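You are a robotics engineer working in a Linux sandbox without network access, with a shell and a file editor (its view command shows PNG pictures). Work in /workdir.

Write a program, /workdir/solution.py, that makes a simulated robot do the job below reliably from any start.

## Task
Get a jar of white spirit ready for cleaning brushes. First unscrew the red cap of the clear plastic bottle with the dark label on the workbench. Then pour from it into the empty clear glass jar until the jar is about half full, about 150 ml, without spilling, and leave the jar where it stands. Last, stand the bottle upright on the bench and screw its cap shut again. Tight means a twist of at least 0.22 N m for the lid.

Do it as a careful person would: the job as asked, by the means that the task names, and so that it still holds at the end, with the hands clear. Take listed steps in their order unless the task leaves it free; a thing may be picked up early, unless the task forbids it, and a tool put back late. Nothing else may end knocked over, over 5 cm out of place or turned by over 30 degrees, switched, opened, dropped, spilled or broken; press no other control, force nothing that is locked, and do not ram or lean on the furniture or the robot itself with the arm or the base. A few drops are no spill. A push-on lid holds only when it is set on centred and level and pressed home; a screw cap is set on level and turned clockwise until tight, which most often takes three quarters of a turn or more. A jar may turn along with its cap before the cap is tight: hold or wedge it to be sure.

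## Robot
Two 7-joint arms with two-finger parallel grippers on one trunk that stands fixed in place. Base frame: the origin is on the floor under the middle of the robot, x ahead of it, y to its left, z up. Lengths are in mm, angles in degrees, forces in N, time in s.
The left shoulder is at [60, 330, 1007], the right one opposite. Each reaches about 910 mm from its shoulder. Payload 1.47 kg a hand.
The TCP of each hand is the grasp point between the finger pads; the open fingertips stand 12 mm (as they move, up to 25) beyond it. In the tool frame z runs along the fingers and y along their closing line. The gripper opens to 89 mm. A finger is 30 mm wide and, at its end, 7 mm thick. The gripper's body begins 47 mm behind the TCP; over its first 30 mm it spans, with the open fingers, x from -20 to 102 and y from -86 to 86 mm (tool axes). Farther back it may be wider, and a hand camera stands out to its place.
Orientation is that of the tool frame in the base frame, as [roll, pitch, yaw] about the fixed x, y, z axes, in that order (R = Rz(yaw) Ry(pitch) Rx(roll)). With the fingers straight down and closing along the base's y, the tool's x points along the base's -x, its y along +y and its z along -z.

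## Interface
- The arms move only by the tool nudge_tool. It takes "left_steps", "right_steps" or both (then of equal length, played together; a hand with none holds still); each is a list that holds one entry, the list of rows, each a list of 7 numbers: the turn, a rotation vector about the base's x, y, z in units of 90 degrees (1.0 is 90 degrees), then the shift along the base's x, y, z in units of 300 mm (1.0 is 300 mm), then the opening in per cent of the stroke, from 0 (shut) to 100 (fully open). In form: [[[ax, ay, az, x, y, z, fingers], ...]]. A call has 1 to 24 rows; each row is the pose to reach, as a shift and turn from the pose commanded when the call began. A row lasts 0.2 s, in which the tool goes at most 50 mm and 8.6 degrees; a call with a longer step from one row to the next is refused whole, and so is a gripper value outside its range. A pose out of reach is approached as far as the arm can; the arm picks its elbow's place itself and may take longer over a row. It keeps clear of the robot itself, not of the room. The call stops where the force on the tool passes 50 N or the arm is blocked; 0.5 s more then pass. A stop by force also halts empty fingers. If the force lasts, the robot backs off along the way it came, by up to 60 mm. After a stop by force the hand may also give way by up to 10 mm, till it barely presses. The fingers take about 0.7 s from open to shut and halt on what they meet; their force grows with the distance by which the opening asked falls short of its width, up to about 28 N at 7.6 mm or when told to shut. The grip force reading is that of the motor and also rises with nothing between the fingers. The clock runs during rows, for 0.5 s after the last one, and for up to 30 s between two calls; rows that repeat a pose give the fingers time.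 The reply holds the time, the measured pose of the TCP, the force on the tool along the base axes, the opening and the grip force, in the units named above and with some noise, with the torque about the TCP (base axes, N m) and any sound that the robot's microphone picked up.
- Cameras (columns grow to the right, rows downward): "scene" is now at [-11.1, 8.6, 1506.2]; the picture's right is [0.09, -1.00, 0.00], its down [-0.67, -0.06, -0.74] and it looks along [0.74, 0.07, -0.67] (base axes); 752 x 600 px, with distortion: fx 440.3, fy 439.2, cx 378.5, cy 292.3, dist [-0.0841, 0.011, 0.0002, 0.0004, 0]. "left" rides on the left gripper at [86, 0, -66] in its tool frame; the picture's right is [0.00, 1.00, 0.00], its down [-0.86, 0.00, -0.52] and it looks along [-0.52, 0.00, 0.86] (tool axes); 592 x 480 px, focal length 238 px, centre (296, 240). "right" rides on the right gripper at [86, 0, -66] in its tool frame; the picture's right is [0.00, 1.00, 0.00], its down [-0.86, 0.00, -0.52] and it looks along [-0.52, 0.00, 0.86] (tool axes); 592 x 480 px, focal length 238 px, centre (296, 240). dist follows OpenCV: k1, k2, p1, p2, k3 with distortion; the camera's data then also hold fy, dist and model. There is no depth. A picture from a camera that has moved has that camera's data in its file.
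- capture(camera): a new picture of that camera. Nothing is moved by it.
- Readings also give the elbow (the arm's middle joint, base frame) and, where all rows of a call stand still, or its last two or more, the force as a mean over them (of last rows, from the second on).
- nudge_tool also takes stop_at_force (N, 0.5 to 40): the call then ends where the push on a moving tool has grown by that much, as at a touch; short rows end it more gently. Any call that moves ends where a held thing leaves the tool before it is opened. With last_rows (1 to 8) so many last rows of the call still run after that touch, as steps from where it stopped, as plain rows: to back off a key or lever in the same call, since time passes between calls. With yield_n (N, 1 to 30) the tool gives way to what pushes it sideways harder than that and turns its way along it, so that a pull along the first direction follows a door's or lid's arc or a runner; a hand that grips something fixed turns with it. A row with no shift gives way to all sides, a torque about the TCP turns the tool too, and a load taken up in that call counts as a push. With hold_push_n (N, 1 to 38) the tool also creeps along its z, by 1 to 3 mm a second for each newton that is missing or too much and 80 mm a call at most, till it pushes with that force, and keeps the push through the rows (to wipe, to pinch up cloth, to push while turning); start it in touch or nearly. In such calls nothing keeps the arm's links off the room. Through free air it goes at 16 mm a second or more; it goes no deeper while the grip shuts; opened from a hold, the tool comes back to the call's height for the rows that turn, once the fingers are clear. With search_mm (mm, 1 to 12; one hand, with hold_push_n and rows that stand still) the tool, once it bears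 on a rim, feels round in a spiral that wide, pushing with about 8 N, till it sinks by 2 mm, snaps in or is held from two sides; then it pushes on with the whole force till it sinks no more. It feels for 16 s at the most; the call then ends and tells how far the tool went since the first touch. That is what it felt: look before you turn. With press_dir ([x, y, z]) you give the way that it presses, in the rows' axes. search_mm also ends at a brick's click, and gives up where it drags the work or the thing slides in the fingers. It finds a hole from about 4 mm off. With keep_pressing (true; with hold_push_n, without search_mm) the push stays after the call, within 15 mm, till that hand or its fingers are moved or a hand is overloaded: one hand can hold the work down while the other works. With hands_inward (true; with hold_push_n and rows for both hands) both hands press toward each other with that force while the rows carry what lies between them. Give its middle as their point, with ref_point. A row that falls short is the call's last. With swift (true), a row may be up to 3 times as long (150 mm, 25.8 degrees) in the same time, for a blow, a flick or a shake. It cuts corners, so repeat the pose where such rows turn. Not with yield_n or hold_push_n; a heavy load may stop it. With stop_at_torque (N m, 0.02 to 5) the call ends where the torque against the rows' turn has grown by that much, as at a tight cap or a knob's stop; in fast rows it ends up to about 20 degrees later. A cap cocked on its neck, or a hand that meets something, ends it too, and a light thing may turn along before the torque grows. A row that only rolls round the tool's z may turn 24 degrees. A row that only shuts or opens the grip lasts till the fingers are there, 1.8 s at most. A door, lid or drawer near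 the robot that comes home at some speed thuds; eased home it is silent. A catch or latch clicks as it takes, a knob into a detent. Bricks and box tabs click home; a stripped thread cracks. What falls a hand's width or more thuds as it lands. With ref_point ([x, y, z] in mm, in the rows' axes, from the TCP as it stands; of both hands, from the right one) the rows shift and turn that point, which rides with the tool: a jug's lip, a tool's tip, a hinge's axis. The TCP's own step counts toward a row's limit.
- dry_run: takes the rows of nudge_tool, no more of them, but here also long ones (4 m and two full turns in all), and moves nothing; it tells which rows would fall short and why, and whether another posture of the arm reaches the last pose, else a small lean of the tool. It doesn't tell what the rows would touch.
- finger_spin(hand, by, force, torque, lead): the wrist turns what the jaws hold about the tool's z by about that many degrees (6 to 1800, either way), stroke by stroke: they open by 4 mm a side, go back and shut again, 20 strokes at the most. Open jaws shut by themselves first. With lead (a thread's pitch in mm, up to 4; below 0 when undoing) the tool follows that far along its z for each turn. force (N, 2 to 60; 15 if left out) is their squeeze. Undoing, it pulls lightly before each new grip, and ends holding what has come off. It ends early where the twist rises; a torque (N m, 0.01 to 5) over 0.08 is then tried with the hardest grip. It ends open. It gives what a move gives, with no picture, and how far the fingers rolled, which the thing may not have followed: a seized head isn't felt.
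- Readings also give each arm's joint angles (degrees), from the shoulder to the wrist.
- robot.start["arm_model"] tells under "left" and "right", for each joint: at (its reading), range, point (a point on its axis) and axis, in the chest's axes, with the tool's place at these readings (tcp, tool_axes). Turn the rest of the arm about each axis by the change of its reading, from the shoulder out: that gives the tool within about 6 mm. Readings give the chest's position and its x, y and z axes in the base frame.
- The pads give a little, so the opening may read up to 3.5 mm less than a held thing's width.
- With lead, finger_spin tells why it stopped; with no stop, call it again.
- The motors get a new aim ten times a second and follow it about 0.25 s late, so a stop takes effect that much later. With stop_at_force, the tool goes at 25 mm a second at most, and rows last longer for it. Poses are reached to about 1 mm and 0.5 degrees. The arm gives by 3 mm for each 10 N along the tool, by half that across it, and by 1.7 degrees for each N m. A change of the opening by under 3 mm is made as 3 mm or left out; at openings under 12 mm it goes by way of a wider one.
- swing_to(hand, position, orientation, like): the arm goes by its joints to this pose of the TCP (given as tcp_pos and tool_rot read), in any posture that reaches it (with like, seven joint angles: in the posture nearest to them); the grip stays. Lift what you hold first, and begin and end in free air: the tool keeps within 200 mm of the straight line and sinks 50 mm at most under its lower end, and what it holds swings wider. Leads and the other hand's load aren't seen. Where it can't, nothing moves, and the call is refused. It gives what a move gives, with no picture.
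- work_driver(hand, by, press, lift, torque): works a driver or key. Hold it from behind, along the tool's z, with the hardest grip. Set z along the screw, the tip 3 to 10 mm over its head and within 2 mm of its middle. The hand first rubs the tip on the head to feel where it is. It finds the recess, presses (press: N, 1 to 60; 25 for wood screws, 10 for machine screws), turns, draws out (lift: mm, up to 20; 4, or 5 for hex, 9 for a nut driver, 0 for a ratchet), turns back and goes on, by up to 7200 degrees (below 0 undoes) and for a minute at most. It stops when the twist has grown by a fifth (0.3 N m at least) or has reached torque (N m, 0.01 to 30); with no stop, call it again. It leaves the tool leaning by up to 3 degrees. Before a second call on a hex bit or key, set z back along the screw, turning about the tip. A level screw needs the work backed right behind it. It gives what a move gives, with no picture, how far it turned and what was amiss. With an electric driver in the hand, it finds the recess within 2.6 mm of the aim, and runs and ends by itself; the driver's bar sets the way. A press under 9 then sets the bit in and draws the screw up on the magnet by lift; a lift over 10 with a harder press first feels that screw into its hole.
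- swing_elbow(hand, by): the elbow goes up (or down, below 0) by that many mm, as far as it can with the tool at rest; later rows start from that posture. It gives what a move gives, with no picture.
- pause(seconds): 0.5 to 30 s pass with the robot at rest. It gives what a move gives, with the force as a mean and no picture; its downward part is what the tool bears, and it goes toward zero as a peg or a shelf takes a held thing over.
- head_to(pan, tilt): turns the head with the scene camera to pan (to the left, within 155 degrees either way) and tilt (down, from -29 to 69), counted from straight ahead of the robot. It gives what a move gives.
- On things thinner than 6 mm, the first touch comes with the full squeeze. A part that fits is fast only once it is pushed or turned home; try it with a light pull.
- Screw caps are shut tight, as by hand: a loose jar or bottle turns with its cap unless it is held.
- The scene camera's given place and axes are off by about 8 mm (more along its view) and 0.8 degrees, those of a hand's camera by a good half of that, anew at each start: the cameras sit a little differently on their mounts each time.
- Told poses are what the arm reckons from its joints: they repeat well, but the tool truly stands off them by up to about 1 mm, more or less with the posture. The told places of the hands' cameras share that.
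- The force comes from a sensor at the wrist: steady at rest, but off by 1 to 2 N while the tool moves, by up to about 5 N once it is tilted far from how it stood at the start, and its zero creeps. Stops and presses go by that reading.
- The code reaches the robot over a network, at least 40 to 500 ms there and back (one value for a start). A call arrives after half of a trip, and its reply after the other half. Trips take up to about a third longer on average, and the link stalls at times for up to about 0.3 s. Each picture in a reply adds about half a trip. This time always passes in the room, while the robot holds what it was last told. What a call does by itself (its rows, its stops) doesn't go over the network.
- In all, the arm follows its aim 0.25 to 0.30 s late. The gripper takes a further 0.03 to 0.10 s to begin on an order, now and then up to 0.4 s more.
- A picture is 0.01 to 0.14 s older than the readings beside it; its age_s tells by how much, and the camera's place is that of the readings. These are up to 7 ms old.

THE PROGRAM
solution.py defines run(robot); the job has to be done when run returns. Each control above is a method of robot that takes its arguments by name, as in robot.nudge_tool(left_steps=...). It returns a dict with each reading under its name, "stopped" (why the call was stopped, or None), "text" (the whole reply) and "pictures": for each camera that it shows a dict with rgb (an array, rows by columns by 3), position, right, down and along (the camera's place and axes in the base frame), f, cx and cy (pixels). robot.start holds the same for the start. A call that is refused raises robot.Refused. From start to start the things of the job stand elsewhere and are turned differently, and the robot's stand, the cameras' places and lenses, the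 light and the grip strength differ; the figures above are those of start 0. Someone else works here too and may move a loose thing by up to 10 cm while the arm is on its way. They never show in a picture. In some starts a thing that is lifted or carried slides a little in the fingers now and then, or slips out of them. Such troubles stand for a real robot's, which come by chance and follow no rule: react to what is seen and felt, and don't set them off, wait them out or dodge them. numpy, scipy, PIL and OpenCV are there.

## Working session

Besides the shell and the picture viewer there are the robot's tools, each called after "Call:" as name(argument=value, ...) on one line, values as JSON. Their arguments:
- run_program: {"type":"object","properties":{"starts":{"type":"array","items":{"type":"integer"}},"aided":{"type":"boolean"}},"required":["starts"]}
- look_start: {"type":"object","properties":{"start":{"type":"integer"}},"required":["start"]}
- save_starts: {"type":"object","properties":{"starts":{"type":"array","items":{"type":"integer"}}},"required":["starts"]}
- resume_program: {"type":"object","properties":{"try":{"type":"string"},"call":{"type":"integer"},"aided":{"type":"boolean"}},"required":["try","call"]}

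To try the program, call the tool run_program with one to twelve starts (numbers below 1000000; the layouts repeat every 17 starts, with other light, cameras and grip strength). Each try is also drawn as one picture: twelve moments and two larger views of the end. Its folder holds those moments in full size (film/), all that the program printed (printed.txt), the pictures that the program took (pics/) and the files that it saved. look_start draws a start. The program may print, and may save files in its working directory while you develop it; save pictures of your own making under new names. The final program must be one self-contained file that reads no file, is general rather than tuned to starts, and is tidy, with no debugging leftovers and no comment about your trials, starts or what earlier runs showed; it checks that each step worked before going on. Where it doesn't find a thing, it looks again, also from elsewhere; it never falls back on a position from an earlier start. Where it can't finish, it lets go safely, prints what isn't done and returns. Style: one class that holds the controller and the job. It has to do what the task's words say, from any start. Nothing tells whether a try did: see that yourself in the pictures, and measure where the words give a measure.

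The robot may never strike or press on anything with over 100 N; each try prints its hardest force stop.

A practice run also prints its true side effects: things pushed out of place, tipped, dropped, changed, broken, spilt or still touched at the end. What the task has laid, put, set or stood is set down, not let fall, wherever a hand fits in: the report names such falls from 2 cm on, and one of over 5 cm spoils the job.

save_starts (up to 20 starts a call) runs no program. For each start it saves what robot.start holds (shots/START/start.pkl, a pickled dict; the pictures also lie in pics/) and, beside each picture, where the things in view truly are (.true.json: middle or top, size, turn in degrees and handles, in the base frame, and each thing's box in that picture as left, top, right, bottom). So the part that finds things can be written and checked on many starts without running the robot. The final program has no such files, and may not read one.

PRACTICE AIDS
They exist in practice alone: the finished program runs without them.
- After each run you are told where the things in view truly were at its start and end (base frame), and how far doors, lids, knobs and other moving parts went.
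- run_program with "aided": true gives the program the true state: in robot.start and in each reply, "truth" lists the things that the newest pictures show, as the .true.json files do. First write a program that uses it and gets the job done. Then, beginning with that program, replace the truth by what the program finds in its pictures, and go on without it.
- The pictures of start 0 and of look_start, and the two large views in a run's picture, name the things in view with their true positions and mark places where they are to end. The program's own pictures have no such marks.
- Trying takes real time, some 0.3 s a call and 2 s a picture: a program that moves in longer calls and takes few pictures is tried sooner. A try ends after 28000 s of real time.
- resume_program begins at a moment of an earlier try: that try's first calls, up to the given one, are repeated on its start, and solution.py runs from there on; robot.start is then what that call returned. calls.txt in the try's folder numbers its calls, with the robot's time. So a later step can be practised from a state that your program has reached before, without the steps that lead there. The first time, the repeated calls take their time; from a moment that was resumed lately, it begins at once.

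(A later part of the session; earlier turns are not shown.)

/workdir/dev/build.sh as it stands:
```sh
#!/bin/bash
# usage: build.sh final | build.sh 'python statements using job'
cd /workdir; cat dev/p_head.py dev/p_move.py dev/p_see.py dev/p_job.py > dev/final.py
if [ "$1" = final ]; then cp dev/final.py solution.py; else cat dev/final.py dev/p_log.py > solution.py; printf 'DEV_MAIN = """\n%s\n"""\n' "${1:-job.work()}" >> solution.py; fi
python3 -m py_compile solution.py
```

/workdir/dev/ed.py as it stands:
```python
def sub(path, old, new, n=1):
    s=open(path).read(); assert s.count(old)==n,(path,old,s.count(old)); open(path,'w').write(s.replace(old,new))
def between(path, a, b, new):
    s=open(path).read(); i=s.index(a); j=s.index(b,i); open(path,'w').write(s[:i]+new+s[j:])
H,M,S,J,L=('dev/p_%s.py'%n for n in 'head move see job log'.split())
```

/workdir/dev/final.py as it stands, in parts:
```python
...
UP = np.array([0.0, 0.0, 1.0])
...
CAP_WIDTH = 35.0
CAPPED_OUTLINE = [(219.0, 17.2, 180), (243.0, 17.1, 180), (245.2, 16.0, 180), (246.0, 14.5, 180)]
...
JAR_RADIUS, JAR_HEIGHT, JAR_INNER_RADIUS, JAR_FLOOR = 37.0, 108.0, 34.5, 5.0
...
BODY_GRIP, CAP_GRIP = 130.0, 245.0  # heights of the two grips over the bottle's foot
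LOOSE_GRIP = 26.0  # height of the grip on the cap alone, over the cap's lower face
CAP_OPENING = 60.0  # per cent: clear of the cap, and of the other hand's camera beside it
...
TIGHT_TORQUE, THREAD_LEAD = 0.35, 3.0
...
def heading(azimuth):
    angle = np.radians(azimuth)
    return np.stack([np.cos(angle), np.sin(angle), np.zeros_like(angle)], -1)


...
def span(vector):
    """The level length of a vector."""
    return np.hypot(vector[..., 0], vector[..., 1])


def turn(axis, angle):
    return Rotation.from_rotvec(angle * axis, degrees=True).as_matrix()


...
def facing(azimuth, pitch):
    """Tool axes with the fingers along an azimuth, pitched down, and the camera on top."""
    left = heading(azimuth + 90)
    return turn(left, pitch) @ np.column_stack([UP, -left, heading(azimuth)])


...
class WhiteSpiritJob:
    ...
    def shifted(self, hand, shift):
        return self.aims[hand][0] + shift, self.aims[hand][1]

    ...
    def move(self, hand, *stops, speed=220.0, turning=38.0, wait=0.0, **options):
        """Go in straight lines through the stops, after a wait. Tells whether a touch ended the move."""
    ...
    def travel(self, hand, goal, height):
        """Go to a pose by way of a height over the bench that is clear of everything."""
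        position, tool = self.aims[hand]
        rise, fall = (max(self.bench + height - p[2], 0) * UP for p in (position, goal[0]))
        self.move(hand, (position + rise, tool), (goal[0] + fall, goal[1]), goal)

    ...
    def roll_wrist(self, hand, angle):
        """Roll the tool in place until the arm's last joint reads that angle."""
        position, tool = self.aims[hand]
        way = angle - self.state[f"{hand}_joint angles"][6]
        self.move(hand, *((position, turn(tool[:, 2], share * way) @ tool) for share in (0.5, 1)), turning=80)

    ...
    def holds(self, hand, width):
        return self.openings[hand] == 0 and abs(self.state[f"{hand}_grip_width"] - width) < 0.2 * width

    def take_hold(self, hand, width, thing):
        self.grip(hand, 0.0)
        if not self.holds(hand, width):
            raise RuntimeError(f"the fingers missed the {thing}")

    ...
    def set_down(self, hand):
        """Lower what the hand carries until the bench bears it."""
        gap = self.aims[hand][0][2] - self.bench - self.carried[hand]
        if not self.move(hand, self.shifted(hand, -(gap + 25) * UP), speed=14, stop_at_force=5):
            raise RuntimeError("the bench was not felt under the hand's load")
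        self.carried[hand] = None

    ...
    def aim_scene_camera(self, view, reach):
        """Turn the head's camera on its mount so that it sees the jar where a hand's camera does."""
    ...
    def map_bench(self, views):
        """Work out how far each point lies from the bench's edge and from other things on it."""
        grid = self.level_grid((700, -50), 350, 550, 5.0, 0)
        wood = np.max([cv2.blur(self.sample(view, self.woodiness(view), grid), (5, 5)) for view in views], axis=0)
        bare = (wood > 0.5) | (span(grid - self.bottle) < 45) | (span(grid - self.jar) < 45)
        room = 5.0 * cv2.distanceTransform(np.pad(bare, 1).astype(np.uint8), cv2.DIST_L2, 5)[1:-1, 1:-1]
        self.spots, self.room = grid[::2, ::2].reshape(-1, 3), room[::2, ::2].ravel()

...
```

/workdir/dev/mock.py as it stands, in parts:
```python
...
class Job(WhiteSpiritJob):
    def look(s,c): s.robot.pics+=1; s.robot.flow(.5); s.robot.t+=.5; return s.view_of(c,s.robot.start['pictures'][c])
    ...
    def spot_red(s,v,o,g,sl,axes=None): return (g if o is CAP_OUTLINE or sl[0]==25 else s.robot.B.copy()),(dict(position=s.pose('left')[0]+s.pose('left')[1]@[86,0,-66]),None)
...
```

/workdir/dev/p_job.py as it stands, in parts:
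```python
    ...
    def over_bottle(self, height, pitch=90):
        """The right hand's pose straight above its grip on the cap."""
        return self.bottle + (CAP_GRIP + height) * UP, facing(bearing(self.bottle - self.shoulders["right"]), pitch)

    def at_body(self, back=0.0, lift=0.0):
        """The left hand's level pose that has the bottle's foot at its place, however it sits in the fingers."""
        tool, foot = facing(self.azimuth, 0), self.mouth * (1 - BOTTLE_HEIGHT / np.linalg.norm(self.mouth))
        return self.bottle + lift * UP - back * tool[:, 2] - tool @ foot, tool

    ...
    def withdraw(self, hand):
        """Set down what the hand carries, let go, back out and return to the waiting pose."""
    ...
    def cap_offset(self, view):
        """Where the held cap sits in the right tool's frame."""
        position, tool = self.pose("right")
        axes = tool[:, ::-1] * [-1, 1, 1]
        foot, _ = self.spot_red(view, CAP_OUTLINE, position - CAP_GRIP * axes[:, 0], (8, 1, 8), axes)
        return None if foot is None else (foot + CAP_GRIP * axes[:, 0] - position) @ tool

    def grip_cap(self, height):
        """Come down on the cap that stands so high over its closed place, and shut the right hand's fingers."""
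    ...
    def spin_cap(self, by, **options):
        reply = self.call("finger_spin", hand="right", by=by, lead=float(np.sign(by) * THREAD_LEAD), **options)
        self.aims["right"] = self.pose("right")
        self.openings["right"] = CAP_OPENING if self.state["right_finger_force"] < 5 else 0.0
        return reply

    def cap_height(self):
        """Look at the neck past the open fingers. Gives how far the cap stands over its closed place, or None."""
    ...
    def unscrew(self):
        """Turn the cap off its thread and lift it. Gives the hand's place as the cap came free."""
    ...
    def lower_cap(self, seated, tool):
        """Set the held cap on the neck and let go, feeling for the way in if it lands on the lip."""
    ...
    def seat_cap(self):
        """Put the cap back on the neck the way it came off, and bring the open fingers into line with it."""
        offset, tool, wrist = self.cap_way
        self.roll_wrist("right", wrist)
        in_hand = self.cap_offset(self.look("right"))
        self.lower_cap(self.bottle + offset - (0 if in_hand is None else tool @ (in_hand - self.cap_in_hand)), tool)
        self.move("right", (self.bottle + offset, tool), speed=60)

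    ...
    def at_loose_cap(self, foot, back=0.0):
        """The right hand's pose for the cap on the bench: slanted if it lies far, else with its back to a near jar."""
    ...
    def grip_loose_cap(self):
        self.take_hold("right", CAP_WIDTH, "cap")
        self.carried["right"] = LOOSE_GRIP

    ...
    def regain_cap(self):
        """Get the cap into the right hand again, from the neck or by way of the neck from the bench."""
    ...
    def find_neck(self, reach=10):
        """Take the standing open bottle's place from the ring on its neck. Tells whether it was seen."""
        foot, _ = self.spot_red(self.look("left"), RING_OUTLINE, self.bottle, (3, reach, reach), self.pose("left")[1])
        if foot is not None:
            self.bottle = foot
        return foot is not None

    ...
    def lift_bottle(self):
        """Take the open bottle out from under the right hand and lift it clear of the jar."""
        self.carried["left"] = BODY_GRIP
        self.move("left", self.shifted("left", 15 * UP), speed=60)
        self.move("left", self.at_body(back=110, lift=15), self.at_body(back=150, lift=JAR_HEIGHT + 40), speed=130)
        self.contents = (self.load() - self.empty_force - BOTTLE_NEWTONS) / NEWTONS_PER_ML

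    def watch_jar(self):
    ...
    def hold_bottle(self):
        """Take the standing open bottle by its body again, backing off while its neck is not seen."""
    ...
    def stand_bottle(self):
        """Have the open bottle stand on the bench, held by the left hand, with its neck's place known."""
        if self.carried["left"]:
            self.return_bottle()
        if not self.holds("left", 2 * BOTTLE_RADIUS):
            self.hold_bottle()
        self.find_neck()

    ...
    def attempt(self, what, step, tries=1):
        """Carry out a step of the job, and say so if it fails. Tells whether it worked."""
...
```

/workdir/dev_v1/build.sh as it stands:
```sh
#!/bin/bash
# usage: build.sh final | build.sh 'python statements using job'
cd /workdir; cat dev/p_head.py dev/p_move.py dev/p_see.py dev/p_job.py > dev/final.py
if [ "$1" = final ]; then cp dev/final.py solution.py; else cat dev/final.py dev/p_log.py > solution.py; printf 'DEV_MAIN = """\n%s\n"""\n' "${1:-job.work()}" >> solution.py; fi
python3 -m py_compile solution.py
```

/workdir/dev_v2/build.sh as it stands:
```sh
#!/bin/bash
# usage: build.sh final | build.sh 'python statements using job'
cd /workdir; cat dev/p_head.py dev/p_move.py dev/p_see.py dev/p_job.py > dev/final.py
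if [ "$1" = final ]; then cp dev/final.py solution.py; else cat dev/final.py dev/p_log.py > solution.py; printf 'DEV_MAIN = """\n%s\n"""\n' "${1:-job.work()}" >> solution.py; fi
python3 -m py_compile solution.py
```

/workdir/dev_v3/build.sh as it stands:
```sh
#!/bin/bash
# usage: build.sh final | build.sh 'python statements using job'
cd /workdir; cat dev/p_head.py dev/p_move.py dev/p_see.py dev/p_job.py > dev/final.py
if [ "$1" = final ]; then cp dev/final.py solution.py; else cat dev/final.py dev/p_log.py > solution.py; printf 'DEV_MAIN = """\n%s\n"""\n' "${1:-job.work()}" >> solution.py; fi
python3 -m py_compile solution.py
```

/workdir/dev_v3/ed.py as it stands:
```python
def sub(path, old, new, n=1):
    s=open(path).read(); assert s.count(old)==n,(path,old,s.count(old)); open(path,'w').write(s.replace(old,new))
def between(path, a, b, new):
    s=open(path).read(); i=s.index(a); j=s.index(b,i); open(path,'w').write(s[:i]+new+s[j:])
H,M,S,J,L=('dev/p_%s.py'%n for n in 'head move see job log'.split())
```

```bash
cd /workdir; python3 - <<'E'
import sys; sys.path.insert(0,'dev')
from ed import *
between(J,'    def grip_cap(self, height):','    def spin_cap(','''    def grip_cap(self):
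        """Come down on the closed cap and shut the right hand's fingers on it."""
        self.openings["right"] = CAP_OPENING
        position, tool = self.over_bottle(35)
        self.move("right", (position, tool))
        foot, _ = self.spot_red(self.look("right"), CAPPED_OUTLINE, self.bottle, (0.3, 15, 15))
        if foot is None:
            raise RuntimeError("the cap is not seen on the bottle")
        self.move("right", *((foot + (CAP_GRIP + lift) * UP, tool) for lift in (25, 0)), speed=80)
        self.take_hold("right", CAP_WIDTH, "cap")

''')
between(J,'    def unscrew(self):','    def lower_cap(','''    def unscrew(self, loose=False):
        """Turn the cap off its thread, unless it is loose, and lift it. Gives the hand's place as it came free."""
        for _ in range(3):
            if loose or "come off" in (self.spin_cap(-720, force=40)["stopped"] or ""):
                seated, tool = self.aims["right"]
                self.carried["right"] = LOOSE_GRIP
                if not self.move("right", (seated + 12 * UP, tool), speed=25, stop_at_force=8):
                    self.move("right", (seated + 45 * UP, tool), speed=100)
                    return seated
                self.carried["right"], loose = None, False
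                self.move("right", (seated, tool), speed=25)
        raise RuntimeError("the cap does not come off")

    def round_cap(self):
        """Bring the open fingers down round the cap that rests on the neck."""
        self.move("right", (self.bottle + self.cap_way[0] - 3 * UP, self.aims["right"][1]), speed=60)

    def retake_cap(self):
        self.round_cap()
        self.take_hold("right", CAP_WIDTH, "cap")
        self.unscrew(loose=True)

    def uncap(self):
        """Unscrew the cap and lift it, noting the way back onto the neck."""
        self.grip_cap()
        seated = self.unscrew()
        self.find_neck()
        self.cap_way = seated - self.bottle, self.aims["right"][1], self.state["right_joint angles"][6]
        offset = self.cap_offset(self.look("right"))
        self.cap_in_hand = np.zeros(3) if offset is None else offset
        for _ in range(4):
            if self.holds("right", CAP_WIDTH) or self.cap_height() is None:
                return
            self.retake_cap()
        raise RuntimeError("the cap keeps slipping back onto the neck")

''')
between(J,'    def seat_cap(self):','    # ------------------------------------------------------------------ a cap that has slipped','''    def seat_cap(self):
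        """Put the cap back on the neck the way it came off."""
        offset, tool, wrist = self.cap_way
        self.roll_wrist("right", wrist)
        in_hand = self.cap_offset(self.look("right"))
        self.lower_cap(self.bottle + offset - (0 if in_hand is None else tool @ (in_hand - self.cap_in_hand)), tool)

    def screw_cap(self):
        """Turn the seated cap tight. If it doesn't go all the way down its thread, take it off again."""
        self.round_cap()
        rolled = 0.0
        for _ in range(2):
            reply = self.spin_cap(720, force=30, torque=TIGHT_TORQUE)
            rolled += reply["fingers rolled"]
            if reply["stopped"]:
                break
        height = self.cap_height()
        if "torque asked for" in (reply["stopped"] or "") and rolled > 180 and height is not None and height < 6:
            return
        self.retake_cap()
        raise RuntimeError("the cap has not screwed home")

    def close_bottle(self):
        """Stand the bottle, get the cap onto its neck from wherever it is, and screw it tight."""
        if self.holds("right", CAP_WIDTH):
            self.stand_bottle()
            self.seat_cap()
        elif self.carried["left"] or self.cap_height() is None:
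            self.regain_cap()
        self.screw_cap()

''')
between(J,'    def regain_cap(self):','    # ------------------------------------------------------------------ pouring','''    def regain_cap(self):
        """Get the cap from the bench onto the neck, and the open right hand above it."""
        if not self.attempt("fetching the cap", self.fetch_cap) or self.cap_height() is None:
            self.withdraw("right")
            raise RuntimeError("the cap is not on the neck")

''')
E
dev/build.sh final; python3 dev/mock.py | grep -c "job is done"; dev/build.sh "$(cat /tmp/res17.txt /tmp/drop.txt /tmp/tail.txt)"
```

```text
17
```

Call:
resume_program(try="012_start17", call=101, aided=true)

```text
start 17: the program ran to its end; ended at 258 s after 53 calls; force stops 0; side effects: none; picture: runs/018_start17/film.png
truly, at the start (base frame, mm): white spirit bottle middle [841.0, -271.0, 901.0], turned -157.0 degrees; brush jar middle [646.0, 0.0, 834.0], turned -163.0 degrees
truly, at the end (base frame, mm): white spirit bottle middle [640.0, -228.0, 901.0], turned -142.0 degrees; brush jar middle [646.0, 0.0, 834.0], turned -163.0 degrees; lid middle [640.0, -228.0, 1016.0], turned -53.0 degrees
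28.5, 1081.6] F=[-0.2, 0.0, -0.3] w=72.7/54.4 q=[-9, 26, 28, 66, -12, 90, 7]
#47 [2s] t=244.7 capture right TRUE bottle=[640, -228, 902]/0 sh jar=[646, 0, 834]/0 lid=[640, -228, 1016]/0
    cap_height 0.17225883976834666
#48 [2s] t=246.4 nudge_tool right p=[639.5, -228.6, 1081.4] F=[-0.29, 0.15, -0.37] w=72.7/54.4 q=[-9, 26, 28, 66, -12, 90, 7]
#49 [2s] t=247.5 nudge_tool right p=[639.6, -228.5, 1081.5] F=[-0.2, 0.2, -0.2] w=72.7/54.4 q=[-7, 26, 25, 66, -11, 90, 19]
#50 [5s] t=250.2 nudge_tool right p=[519.3, -279.8, 1189.7] F=[0.9, -2.4, -1.4] w=72.7/88.9 q=[-15, -30, 13, 124, 27, 50, -32]
#51 [2s] t=251.6 nudge_tool left p=[639.2, -226.8, 909.8] F=[0.98, 1.6, -1.67] w=88.9/88.9 q=[82, 99, -82, 82, 19, -40, 76]
#52 [2s] t=252.9 nudge_tool left p=[582.7, -184.3, 910.2] F=[1.0, 1.2, -1.4] w=88.9/88.9 q=[95, 97, -78, 104, 18, -49, 78]
#53 [7s] t=257.9 nudge_tool left p=[679.9, 400.7, 1190.2] F=[0.3, 2.0, -0.4] w=88.9/88.9 q=[53, 50, -98, 120, -33, -66, 76]
closed True
real end 17:03:07
```

```bash
cd /workdir; cut -c1-330 runs/018_start17/printed.txt | tail -32
```

```text
#29 [2s] t=196.2 capture left TRUE bottle=[640, -227, 901]/0 sh jar=[646, 0, 834]/0 lid=[650, -233, 1066]/0
    find_neck (True, array([ 638.3, -226.1,  780.5]))
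#30 [3s] t=198.0 nudge_tool left p=[594.7, -193.2, 910.7] F=[0.9, 1.5, -1.4] w=88.6/33.8 q=[92, 98, -80, 100, 18, -47, 79]
#31 [2s] t=198.0 capture left TRUE bottle=[640, -227, 901]/0 sh jar=[646, 0, 834]/0 lid=[650, -233, 1066]/0
    find_neck (True, array([ 639. , -227. ,  780.3]))
#32 [4s] t=200.1 nudge_tool left p=[639.2, -226.7, 909.8] F=[0.7, 1.6, -1.6] w=88.6/33.8 q=[82, 99, -82, 83, 19, -39, 76]
#33 [5s] t=202.2 nudge_tool left p=[639.3, -226.7, 909.9] F=[0.85, 1.72, -1.42] w=72.7/33.8 q=[82, 99, -82, 82, 19, -40, 76]
#34 [2s] t=202.2 capture left TRUE bottle=[640, -228, 902]/0 sh jar=[646, 0, 834]/0 lid=[650, -233, 1066]/0
    find_neck (True, array([ 639.9, -228.7,  780.9]))
#35 [4s] t=203.8 nudge_tool right p=[640.1, -228.2, 1055.9] F=[-0.1, 0.1, 0.1] w=72.7/33.8 q=[-20, 29, 43, 71, -19, 87, 11]
#36 [7s] t=206.8 nudge_tool right p=[640.5, -228.3, 1034.2] F=[0.0, 0.5, -0.3] w=72.7/33.8 q=[-20, 29, 43, 75, -19, 84, 12]
#37 [3s] t=208.3 nudge_tool right p=[640.5, -228.2, 1034.3] F=[-0.13, 0.31, -0.27] w=72.7/53.3 q=[-20, 28, 43, 75, -19, 84, 12]
#38 [3s] t=209.7 nudge_tool right p=[640.4, -229.6, 1080.3] F=[-0.1, -0.1, -0.4] w=72.7/53.3 q=[-17, 30, 42, 65, -19, 92, 11]
#39 [2s] t=210.8 nudge_tool right p=[640.3, -228.8, 1080.4] F=[-0.3, 0.3, -0.2] w=72.7/53.3 q=[-16, 29, 40, 65, -18, 92, 19]
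#40 [2s] t=212.0 nudge_tool right p=[639.0, -228.8, 1080.8] F=[-0.1, 0.3, -0.2] w=72.7/53.3 q=[-17, 29, 42, 65, -19, 92, 10]
#41 [2s] t=212.0 capture right TRUE bottle=[640, -228, 902]/0 sh jar=[646, 0, 834]/0 lid=[640, -228, 1019]/0
    cap_height 5.606691232196113
#42 [3s] t=214.2 nudge_tool right p=[639.5, -228.8, 1032.1] F=[0.0, 0.5, -0.2] w=72.7/53.3 q=[-21, 28, 44, 76, -19, 83, 11]
#43 [54s] t=240.9 finger_spin right p=[640.7, -228.4, 1029.6] F=[-0.19, 0.2, -0.19] w=72.7/51.1 q=[-8, 25, 24, 76, -10, 82, 36] STOP: the twist at the wrist rose to the torque asked for {'fingers rolled': 255.0, 'strokes': 4}
#44 [4s] t=242.2 nudge_tool right p=[640.3, -228.2, 1080.1] F=[0.0, 0.1, -0.7] w=72.7/54.4 q=[-6, 27, 24, 65, -10, 91, 36]
#45 [2s] t=243.4 nudge_tool right p=[640.3, -228.0, 1080.6] F=[-0.3, 0.0, -0.5] w=72.7/54.4 q=[-7, 27, 26, 65, -11, 91, 20]
#46 [3s] t=244.7 nudge_tool right p=[639.4, -228.5, 1081.6] F=[-0.2, 0.0, -0.3] w=72.7/54.4 q=[-9, 26, 28, 66, -12, 90, 7]
#47 [2s] t=244.7 capture right TRUE bottle=[640, -228, 902]/0 sh jar=[646, 0, 834]/0 lid=[640, -228, 1016]/0
    cap_height 0.17225883976834666
#48 [2s] t=246.4 nudge_tool right p=[639.5, -228.6, 1081.4] F=[-0.29, 0.15, -0.37] w=72.7/54.4 q=[-9, 26, 28, 66, -12, 90, 7]
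#49 [2s] t=247.5 nudge_tool right p=[639.6, -228.5, 1081.5] F=[-0.2, 0.2, -0.2] w=72.7/54.4 q=[-7, 26, 25, 66, -11, 90, 19]
#50 [5s] t=250.2 nudge_tool right p=[519.3, -279.8, 1189.7] F=[0.9, -2.4, -1.4] w=72.7/88.9 q=[-15, -30, 13, 124, 27, 50, -32]
#51 [2s] t=251.6 nudge_tool left p=[639.2, -226.8, 909.8] F=[0.98, 1.6, -1.67] w=88.9/88.9 q=[82, 99, -82, 82, 19, -40, 76]
#52 [2s] t=252.9 nudge_tool left p=[582.7, -184.3, 910.2] F=[1.0, 1.2, -1.4] w=88.9/88.9 q=[95, 97, -78, 104, 18, -49, 78]
#53 [7s] t=257.9 nudge_tool left p=[679.9, 400.7, 1190.2] F=[0.3, 2.0, -0.4] w=88.9/88.9 q=[53, 50, -98, 120, -33, -66, 76]
closed True
real end 17:03:07                                                                                                                                                                                                                                                                                                                         
```

```bash
cd /workdir; python3 - <<'E'
import sys; sys.path.insert(0,'dev')
from ed import *
sub(J,'''        self.carried["left"] = BODY_GRIP
        self.move("left", self.shifted("left", 15 * UP), speed=60)
        self.move("left", self.at_body(back=110, lift=15), self.at_body(back=150, lift=JAR_HEIGHT + 40), speed=130)
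''','''        self.carried["left"] = BODY_GRIP
        lift = 15 if self.carried["right"] else 30
        self.move("left", self.shifted("left", lift * UP), speed=60)
        self.move("left", self.at_body(back=110, lift=lift), self.at_body(back=150, lift=JAR_HEIGHT + 40), speed=130)
''')
E
cat > /tmp/e2.txt <<'E'
job.bench = 781.3; job.bottle = np.array([701., -266, 780.4]); job.jar = np.array([645., -1, 781.3]); job.azimuth = -41; job.empty_force = 1.31
job.pour_way = (-17.93, 22); job.amount = 153.6
job.cap_way = (np.array([0.5, 0.7, 254.7]), facing(10, 90) @ turn(UP, -170), -162); job.cap_in_hand = np.array([.4, .3, .3])
v = job.look("scene"); job.aim_scene_camera(v, 60); job.map_bench([job.look("scene"), job.look("right")])
job.move("left", job.at_body(back=150, lift=130), job.at_body(back=55)); job.hold_bottle(); job.lift_bottle()
E
dev/build.sh "$(sed -n 1p /tmp/res17.txt; cat /tmp/e2.txt /tmp/tail.txt)"
```

```text
(no output)
```

Call:
resume_program(try="012_start17", call=119, aided=true)

```text
start 17: the program ran to its end; ended at 300 s after 71 calls; force stops 0; side effects: white spirit/cap was dropped, not set down; picture: runs/019_start17/film.png
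truly, at the start (base frame, mm): white spirit bottle middle [841.0, -271.0, 901.0], turned -157.0 degrees; brush jar middle [646.0, 0.0, 834.0], turned -163.0 degrees
truly, at the end (base frame, mm): white spirit bottle middle [656.0, -235.0, 901.0], turned -142.0 degrees; brush jar middle [646.0, 0.0, 834.0], turned -163.0 degrees
TOP: stopped in row 5 (left hand): the force on the tool changed by as much as was asked
#65 [5s] t=288.8 nudge_tool left p=[651.2, -232.3, 921.8] F=[0.9, 1.38, -1.38] w=88.9/88.9 q=[78, 90, -70, 77, 19, -40, 59]
#66 [2s] t=289.9 nudge_tool right p=[650.4, -229.7, 1081.6] F=[0.56, -2.33, -1.53] w=88.9/88.9 q=[-80, 32, 98, 115, -46, 35, 19]
#67 [2s] t=291.1 nudge_tool right p=[650.6, -229.6, 1081.7] F=[0.4, -2.1, -1.4] w=88.9/88.9 q=[-79, 32, 98, 114, -45, 35, 19]
#68 [4s] t=293.0 nudge_tool right p=[520.0, -280.0, 1190.9] F=[0.8, -2.0, -1.4] w=88.9/88.9 q=[-109, 50, 136, 122, -43, 58, 17]
#69 [2s] t=294.2 nudge_tool left p=[651.4, -232.0, 921.9] F=[0.85, 1.45, -1.68] w=88.9/88.9 q=[78, 90, -70, 77, 19, -40, 59]
#70 [3s] t=295.6 nudge_tool left p=[595.4, -189.6, 922.0] F=[1.2, 1.4, -1.7] w=88.9/88.9 q=[89, 84, -67, 100, 18, -51, 59]
#71 [7s] t=300.3 nudge_tool left p=[680.3, 400.8, 1189.1] F=[0.1, 1.9, -0.5] w=88.9/88.9 q=[55, 36, -90, 122, -33, -60, 60]
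closed False
real end 17:11:01
```

```bash
cd /workdir; cut -c1-300 runs/019_start17/printed.txt
```

```text
real start 17:06:38
#1 [2s] t=193.8 capture scene TRUE bottle=[702, -265, 901]/0 sh jar=[646, 0, 834]/0
    aim_scene_camera True
#2 [2s] t=193.8 capture scene TRUE bottle=[702, -265, 901]/0 sh jar=[646, 0, 834]/0
#3 [2s] t=193.8 capture right TRUE bottle=[702, -265, 901]/0 sh jar=[646, 0, 834]/0
#4 [8s] t=199.4 nudge_tool left p=[658.3, -231.5, 910.7] F=[0.5, 0.9, -1.1] w=88.9/88.9 q=[72, 90, -67, 72, 16, -44, 58]
#5 [2s] t=200.6 nudge_tool left p=[659.7, -229.9, 910.1] F=[0.69, 1.44, -1.44] w=88.9/88.9 q=[72, 90, -67, 72, 16, -44, 58]
#6 [3s] t=201.9 nudge_tool left p=[617.5, -193.9, 910.3] F=[0.9, 1.5, -1.3] w=88.9/88.9 q=[81, 85, -65, 92, 15, -54, 58]
#7 [2s] t=201.9 capture left TRUE bottle=[702, -265, 901]/0 sh jar=[646, 0, 834]/0
    find_neck (True, array([ 700.2, -263.7,  780.4]))
#8 [3s] t=203.9 nudge_tool left p=[658.5, -228.0, 910.0] F=[0.8, 1.2, -1.3] w=88.9/88.9 q=[73, 90, -67, 73, 16, -44, 58]
#9 [2s] t=203.9 capture left TRUE bottle=[702, -265, 901]/0 sh jar=[646, 0, 834]/0
    find_neck (True, array([ 700.3, -264. ,  780.7]))
#10 [3s] t=205.9 nudge_tool left p=[700.2, -263.7, 909.8] F=[0.4, 1.6, -1.7] w=88.9/88.9 q=[57, 97, -73, 40, 24, -28, 53]
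#11 [5s] t=207.8 nudge_tool left p=[700.1, -263.5, 910.3] F=[0.64, 1.51, -1.47] w=73.4/88.9 q=[57, 97, -73, 40, 24, -28, 53]
#12 [5s] t=210.0 nudge_tool left p=[700.2, -264.0, 940.8] F=[0.8, 1.4, -3.7] w=73.4/88.9 q=[59, 92, -68, 46, 16, -30, 56]
#13 [6s] t=212.7 nudge_tool left p=[586.5, -166.0, 1058.6] F=[0.8, 1.2, -3.7] w=73.4/88.9 q=[90, 63, -74, 108, -5, -54, 62]
#14 [4s] t=214.0 pause left p=[586.6, -165.9, 1058.3] F=[0.82, 1.24, -3.63] w=73.4/88.9 q=[90, 63, -74, 108, -5, -54, 62]
    lift_bottle (251, 89.6)
#15 [10s] t=218.1 nudge_tool left p=[679.6, 400.2, 1190.3] F=[0.1, 2.1, -2.5] w=73.4/88.9 q=[56, 36, -91, 122, -34, -59, 61]
#16 [4s] t=219.3 nudge_tool right p=[520.9, -281.0, 1178.2] F=[0.72, -2.3, -1.48] w=73.4/88.9 q=[-31, -33, 24, 125, 38, 53, -41]
#17 [5s] t=221.8 nudge_tool right p=[519.7, -280.9, 1179.3] F=[0.5, -2.5, -1.6] w=73.4/88.9 q=[-42, -36, 31, 124, 46, 58, 15]
#18 [6s] t=224.7 nudge_tool right p=[519.5, -280.1, 1190.5] F=[0.3, -2.0, -1.1] w=73.4/88.9 q=[-31, -33, 24, 122, 36, 55, -40]
#19 [2s] t=224.7 capture right TRUE bottle=[682, 399, 1182]/0 sh jar=[646, 0, 834]/0
#20 [3s] t=224.7 capture scene TRUE bottle=[682, 399, 1182]/0 sh jar=[646, 0, 834]/0
#21 [11s] t=230.1 swing_to right p=[519.8, -59.7, 1230.5] F=[0.5, -2.7, -0.9] w=73.4/88.9 q=[-79, 32, 128, 105, -37, 57, 20]
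#22 [3s] t=231.5 head_to 
#23 [2s] t=231.5 capture right TRUE bottle=[682, 399, 1182]/0 sh jar=[646, 0, 834]/0
#24 [3s] t=231.5 capture scene TRUE bottle=[682, 399, 1182]/0 sh jar=[646, 0, 834]/0
#25 [5s] t=234.3 swing_to right p=[519.7, -450.2, 1230.2] F=[0.8, -2.0, -1.4] w=73.4/88.9 q=[-127, 50, 135, 117, -40, 56, 9]
#26 [2s] t=235.9 head_to 
#27 [2s] t=235.9 capture right TRUE bottle=[682, 400, 1182]/0 sh jar=[646, 0, 834]/0
#28 [3s] t=235.9 capture scene TRUE bottle=[682, 400, 1182]/0 sh jar=[646, 0, 834]/0
#29 [6s] t=239.5 swing_to right p=[639.4, -200.7, 1200.1] F=[0.5, -2.0, -1.2] w=73.4/88.9 q=[-71, 29, 102, 92, -32, 59, 7]
#30 [3s] t=240.9 head_to 
#31 [2s] t=240.9 capture right TRUE bottle=[682, 399, 1182]/0 sh jar=[646, 0, 834]/0
#32 [3s] t=240.9 capture scene TRUE bottle=[682, 399, 1182]/0 sh jar=[646, 0, 834]/0
Not done: fetching the cap, as the cap is not seen on the bench.
#33 [2s] t=242.9 nudge_tool right p=[639.3, -200.7, 1200.1] F=[0.35, -1.95, -1.22] w=73.4/88.9 q=[-71, 29, 102, 92, -32, 59, 7]
#34 [2s] t=244.2 nudge_tool right p=[639.8, -200.6, 1199.6] F=[0.6, -1.8, -1.4] w=73.4/88.9 q=[-72, 26, 101, 93, -29, 58, 18]
#35 [6s] t=246.9 nudge_tool right p=[520.6, -279.7, 1190.0] F=[0.4, -2.1, -1.4] w=73.4/88.9 q=[-109, 50, 136, 122, -44, 58, 18]
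Trying again: closing the bottle, as the cap is not on the neck.
#36 [3s] t=248.3 nudge_tool left p=[679.4, 399.1, 1190.4] F=[0.29, 2.09, -2.55] w=73.4/88.9 q=[56, 36, -91, 122, -34, -59, 60]
#37 [2s] t=249.4 nudge_tool right p=[520.6, -279.7, 1190.0] F=[0.47, -2.09, -1.31] w=73.4/88.9 q=[-109, 50, 136, 122, -44, 58, 18]
#38 [2s] t=250.6 nudge_tool right p=[520.7, -279.2, 1189.7] F=[0.7, -2.2, -1.2] w=73.4/88.9 q=[-109, 49, 136, 122, -43, 58, 20]
#39 [3s] t=252.0 nudge_tool right p=[520.8, -279.3, 1189.6] F=[0.6, -2.2, -1.3] w=73.4/88.9 q=[-109, 50, 136, 122, -44, 58, 18]
#40 [2s] t=252.0 capture right TRUE bottle=[682, 399, 1182]/0 sh jar=[646, 0, 834]/0
#41 [3s] t=252.0 capture scene TRUE bottle=[682, 399, 1182]/0 sh jar=[646, 0, 834]/0
#42 [5s] t=255.1 swing_to right p=[520.1, -61.6, 1229.6] F=[0.3, -2.2, -1.0] w=73.4/88.9 q=[-82, 30, 129, 106, -34, 55, 17]
#43 [3s] t=256.4 head_to 
#44 [2s] t=256.4 capture right TRUE bottle=[682, 399, 1182]/0 sh jar=[646, 0, 834]/0
#45 [3s] t=256.4 capture scene TRUE bottle=[682, 399, 1182]/0 sh jar=[646, 0, 834]/0
#46 [6s] t=259.2 swing_to right p=[519.8, -452.1, 1229.7] F=[0.5, -2.4, -1.8] w=73.4/88.9 q=[-127, 50, 134, 117, -40, 56, 9]
#47 [3s] t=260.8 head_to 
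#48 [2s] t=260.8 capture right TRUE bottle=[682, 400, 1182]/0 sh jar=[646, 0, 834]/0
#49 [3s] t=260.8 capture scene TRUE bottle=[682, 400, 1182]/0 sh jar=[646, 0, 834]/0
#50 [7s] t=264.4 swing_to right p=[639.5, -200.5, 1199.9] F=[0.6, -1.7, -1.2] w=73.4/88.9 q=[-71, 29, 103, 93, -33, 59, 7]
#51 [3s] t=265.9 head_to 
#52 [2s] t=265.9 capture right TRUE bottle=[682, 399, 1182]/0 sh jar=[646, 0, 834]/0
#53 [3s] t=265.9 capture scene TRUE bottle=[682, 399, 1182]/0 sh jar=[646, 0, 834]/0
Not done: fetching the cap, as the cap is not seen on the bench.
#54 [4s] t=268.6 nudge_tool right p=[639.6, -199.5, 1199.8] F=[0.55, -1.75, -1.27] w=73.4/88.9 q=[-71, 29, 102, 93, -33, 59, 7]
#55 [3s] t=269.8 nudge_tool right p=[640.4, -200.5, 1199.9] F=[0.6, -1.9, -1.1] w=73.4/88.9 q=[-72, 27, 102, 93, -29, 58, 18]
#56 [4s] t=271.7 nudge_tool right p=[520.3, -279.7, 1189.9] F=[0.8, -2.4, -1.5] w=73.4/88.9 q=[-109, 50, 136, 122, -44, 58, 17]
Not done: closing the bottle, as the cap is not on the neck.
#57 [2s] t=271.7 capture scene TRUE bottle=[682, 399, 1181]/0 sh jar=[646, 0, 834]/0
    track_jar (array([642. ,   2. , 781.3]), array([645. ,  -1. , 781.3]))
    choose_station [ 650.  -230.   781.3]
#58 [6s] t=274.6 nudge_tool right p=[650.2, -229.5, 1082.0] F=[0.4, -2.1, -1.4] w=73.4/88.9 q=[-80, 32, 98, 115, -46, 35, 18]
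#59 [10s] t=279.1 nudge_tool left p=[530.8, -138.0, 1064.8] F=[0.8, 1.5, -3.5] w=73.4/88.9 q=[105, 62, -81, 124, -2, -54, 62]
#60 [2s] t=279.1 capture left TRUE bottle=[532, -139, 1056]/0 sh jar=[646, 0, 834]/0
    find_mouth (True, array([113.1,   1. ,   2.3]))
#61 [7s] t=282.1 nudge_tool left p=[563.4, -165.9, 956.5] F=[1.0, 1.4, -3.8] w=73.4/88.9 q=[96, 78, -70, 112, 13, -55, 61]
#62 [2s] t=282.1 capture left TRUE bottle=[565, -167, 948]/0 sh jar=[646, 0, 834]/0
    find_mouth (True, array([113.4,   0.7,   2.1]))
#63 [5s] t=284.8 nudge_tool left p=[650.6, -232.7, 928.5] F=[1.0, 1.6, -3.6] w=72.7/88.9 q=[78, 88, -70, 78, 18, -40, 60]
#64 [5s] t=286.6 nudge_tool left p=[651.2, -232.5, 922.7] F=[0.7, 1.5, -1.5] w=72.7/88.9 q=[78, 90, -70, 77, 19, -40, 59] STOP: stopped in row 5 (left hand): the force on the tool changed by as much as was asked
#65 [5s] t=288.8 nudge_tool left p=[651.2, -232.3, 921.8] F=[0.9, 1.38, -1.38] w=88.9/88.9 q=[78, 90, -70, 77, 19, -40, 59]
#66 [2s] t=289.9 nudge_tool right p=[650.4, -229.7, 1081.6] F=[0.56, -2.33, -1.53] w=88.9/88.9 q=[-80, 32, 98, 115, -46, 35, 19]
#67 [2s] t=291.1 nudge_tool right p=[650.6, -229.6, 1081.7] F=[0.4, -2.1, -1.4] w=88.9/88.9 q=[-79, 32, 98, 114, -45, 35, 19]
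#68 [4s] t=293.0 nudge_tool right p=[520.0, -280.0, 1190.9] F=[0.8, -2.0, -1.4] w=88.9/88.9 q=[-109, 50, 136, 122, -43, 58, 17]
#69 [2s] t=294.2 nudge_tool left p=[651.4, -232.0, 921.9] F=[0.85, 1.45, -1.68] w=88.9/88.9 q=[78, 90, -70, 77, 19, -40, 59]
#70 [3s] t=295.6 nudge_tool left p=[595.4, -189.6, 922.0] F=[1.2, 1.4, -1.7] w=88.9/88.9 q=[89, 84, -67, 100, 18, -51, 59]
#71 [7s] t=300.3 nudge_tool left p=[680.3, 400.8, 1189.1] F=[0.1, 1.9, -0.5] w=88.9/88.9 q=[55, 36, -90, 122, -33, -60, 60]
closed False
real end 17:11:01                                                                                                                                                                                                                                                                                           
```

```bash
cd /workdir; cat > dev/flip.txt <<'E'
job.stand_bottle(); job.seat_cap(); job.cap_height()
azimuth, grip = job.azimuth + 105, job.bottle + 241 * UP
aside = grip + 78 * UP - 130 * heading(azimuth)
first, halfway, last = (facing(azimuth, 20 - roll / 4.5) @ turn(UP, 180 - roll) for roll in (0, 90, 180))
job.move("right", (aside + 40 * UP, halfway), (aside, first))
job.move("right", (grip - 60 * first[:, 2], first), (grip, first), speed=80); job.look("scene")
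job.grip_loose_cap()
job.move("right", (grip + 35 * UP, first), speed=50)
job.move("right", (aside, first), (aside, halfway), (aside, last), (grip + 25 * UP, last), speed=100); job.look("scene")
job.move("right", (grip, last), speed=12, stop_at_force=3); job.carried["right"] = None; job.grip("right", 60.)
job.move("right", job.shifted("right", 60 * UP), (aside + 40 * UP, halfway), speed=100); job.look("scene")
spot = np.array([SPOT_X, SPOT_Y, 780.5]); pitch = 50 if span(spot - job.shoulders["right"]) > 630 else 90
job.move("right", job.over_bottle(70, pitch), job.over_bottle(24, pitch), speed=100); job.grip_loose_cap()
job.move("right", job.over_bottle(70, pitch), speed=100)
job.travel("right", job.at_loose_cap(spot + 15 * UP), 310); job.set_down("right"); job.grip("right", 60.)
job.move("right", job.shifted("right", 290 * UP - 100 * heading(0))); job.look("scene"); print("PREPARED")
E
dev/build.sh "$(cat /tmp/res17.txt; sed 's/SPOT_X/830/; s/SPOT_Y/-300/' dev/flip.txt; cat /tmp/tail.txt)"
```

```text
(no output)
```

Call:
resume_program(try="012_start17", call=101, aided=true)

```text
start 17: the program ran to its end; ended at 400 s after 117 calls; force stops 0; side effects: none; picture: runs/020_start17/film.png
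truly, at the start (base frame, mm): white spirit bottle middle [841.0, -271.0, 901.0], turned -157.0 degrees; brush jar middle [646.0, 0.0, 834.0], turned -163.0 degrees
truly, at the end (base frame, mm): white spirit bottle middle [647.0, -238.0, 901.0], turned -142.0 degrees; brush jar middle [646.0, 0.0, 834.0], turned -163.0 degrees; lid middle [647.0, -238.0, 1016.0], turned -45.0 degrees
37.7, 1081.0] F=[-0.6, 0.3, -0.4] w=72.7/54.4 q=[-2, 27, 16, 63, -7, 91, 4]
#111 [2s] t=386.2 capture right TRUE bottle=[647, -238, 902]/0 sh jar=[646, 0, 834]/0 lid=[647, -238, 1016]/0
    cap_height 0.20888361623519813
#112 [2s] t=387.9 nudge_tool right p=[647.1, -237.6, 1081.1] F=[-0.53, 0.27, -0.4] w=72.7/54.4 q=[-2, 27, 16, 63, -7, 91, 4]
#113 [2s] t=389.0 nudge_tool right p=[647.1, -237.6, 1080.9] F=[-0.5, 0.2, -0.3] w=72.7/54.4 q=[0, 27, 14, 63, -6, 91, 19]
#114 [4s] t=391.8 nudge_tool right p=[519.6, -280.4, 1189.6] F=[0.5, -2.0, -1.4] w=72.7/88.9 q=[-3, -30, 4, 124, 19, 48, -27]
#115 [1s] t=393.1 nudge_tool left p=[645.9, -236.7, 910.3] F=[1.06, 1.68, -1.94] w=88.6/88.9 q=[77, 90, -68, 76, 22, -41, 56]
#116 [1s] t=394.5 nudge_tool left p=[590.3, -193.9, 910.4] F=[0.9, 1.7, -2.0] w=88.6/88.9 q=[88, 84, -64, 99, 20, -52, 56]
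#117 [5s] t=399.4 nudge_tool left p=[679.6, 399.8, 1189.8] F=[0.5, 2.5, -0.8] w=88.6/88.9 q=[55, 33, -88, 122, -33, -58, 57]
closed True
real end 17:22:45
```

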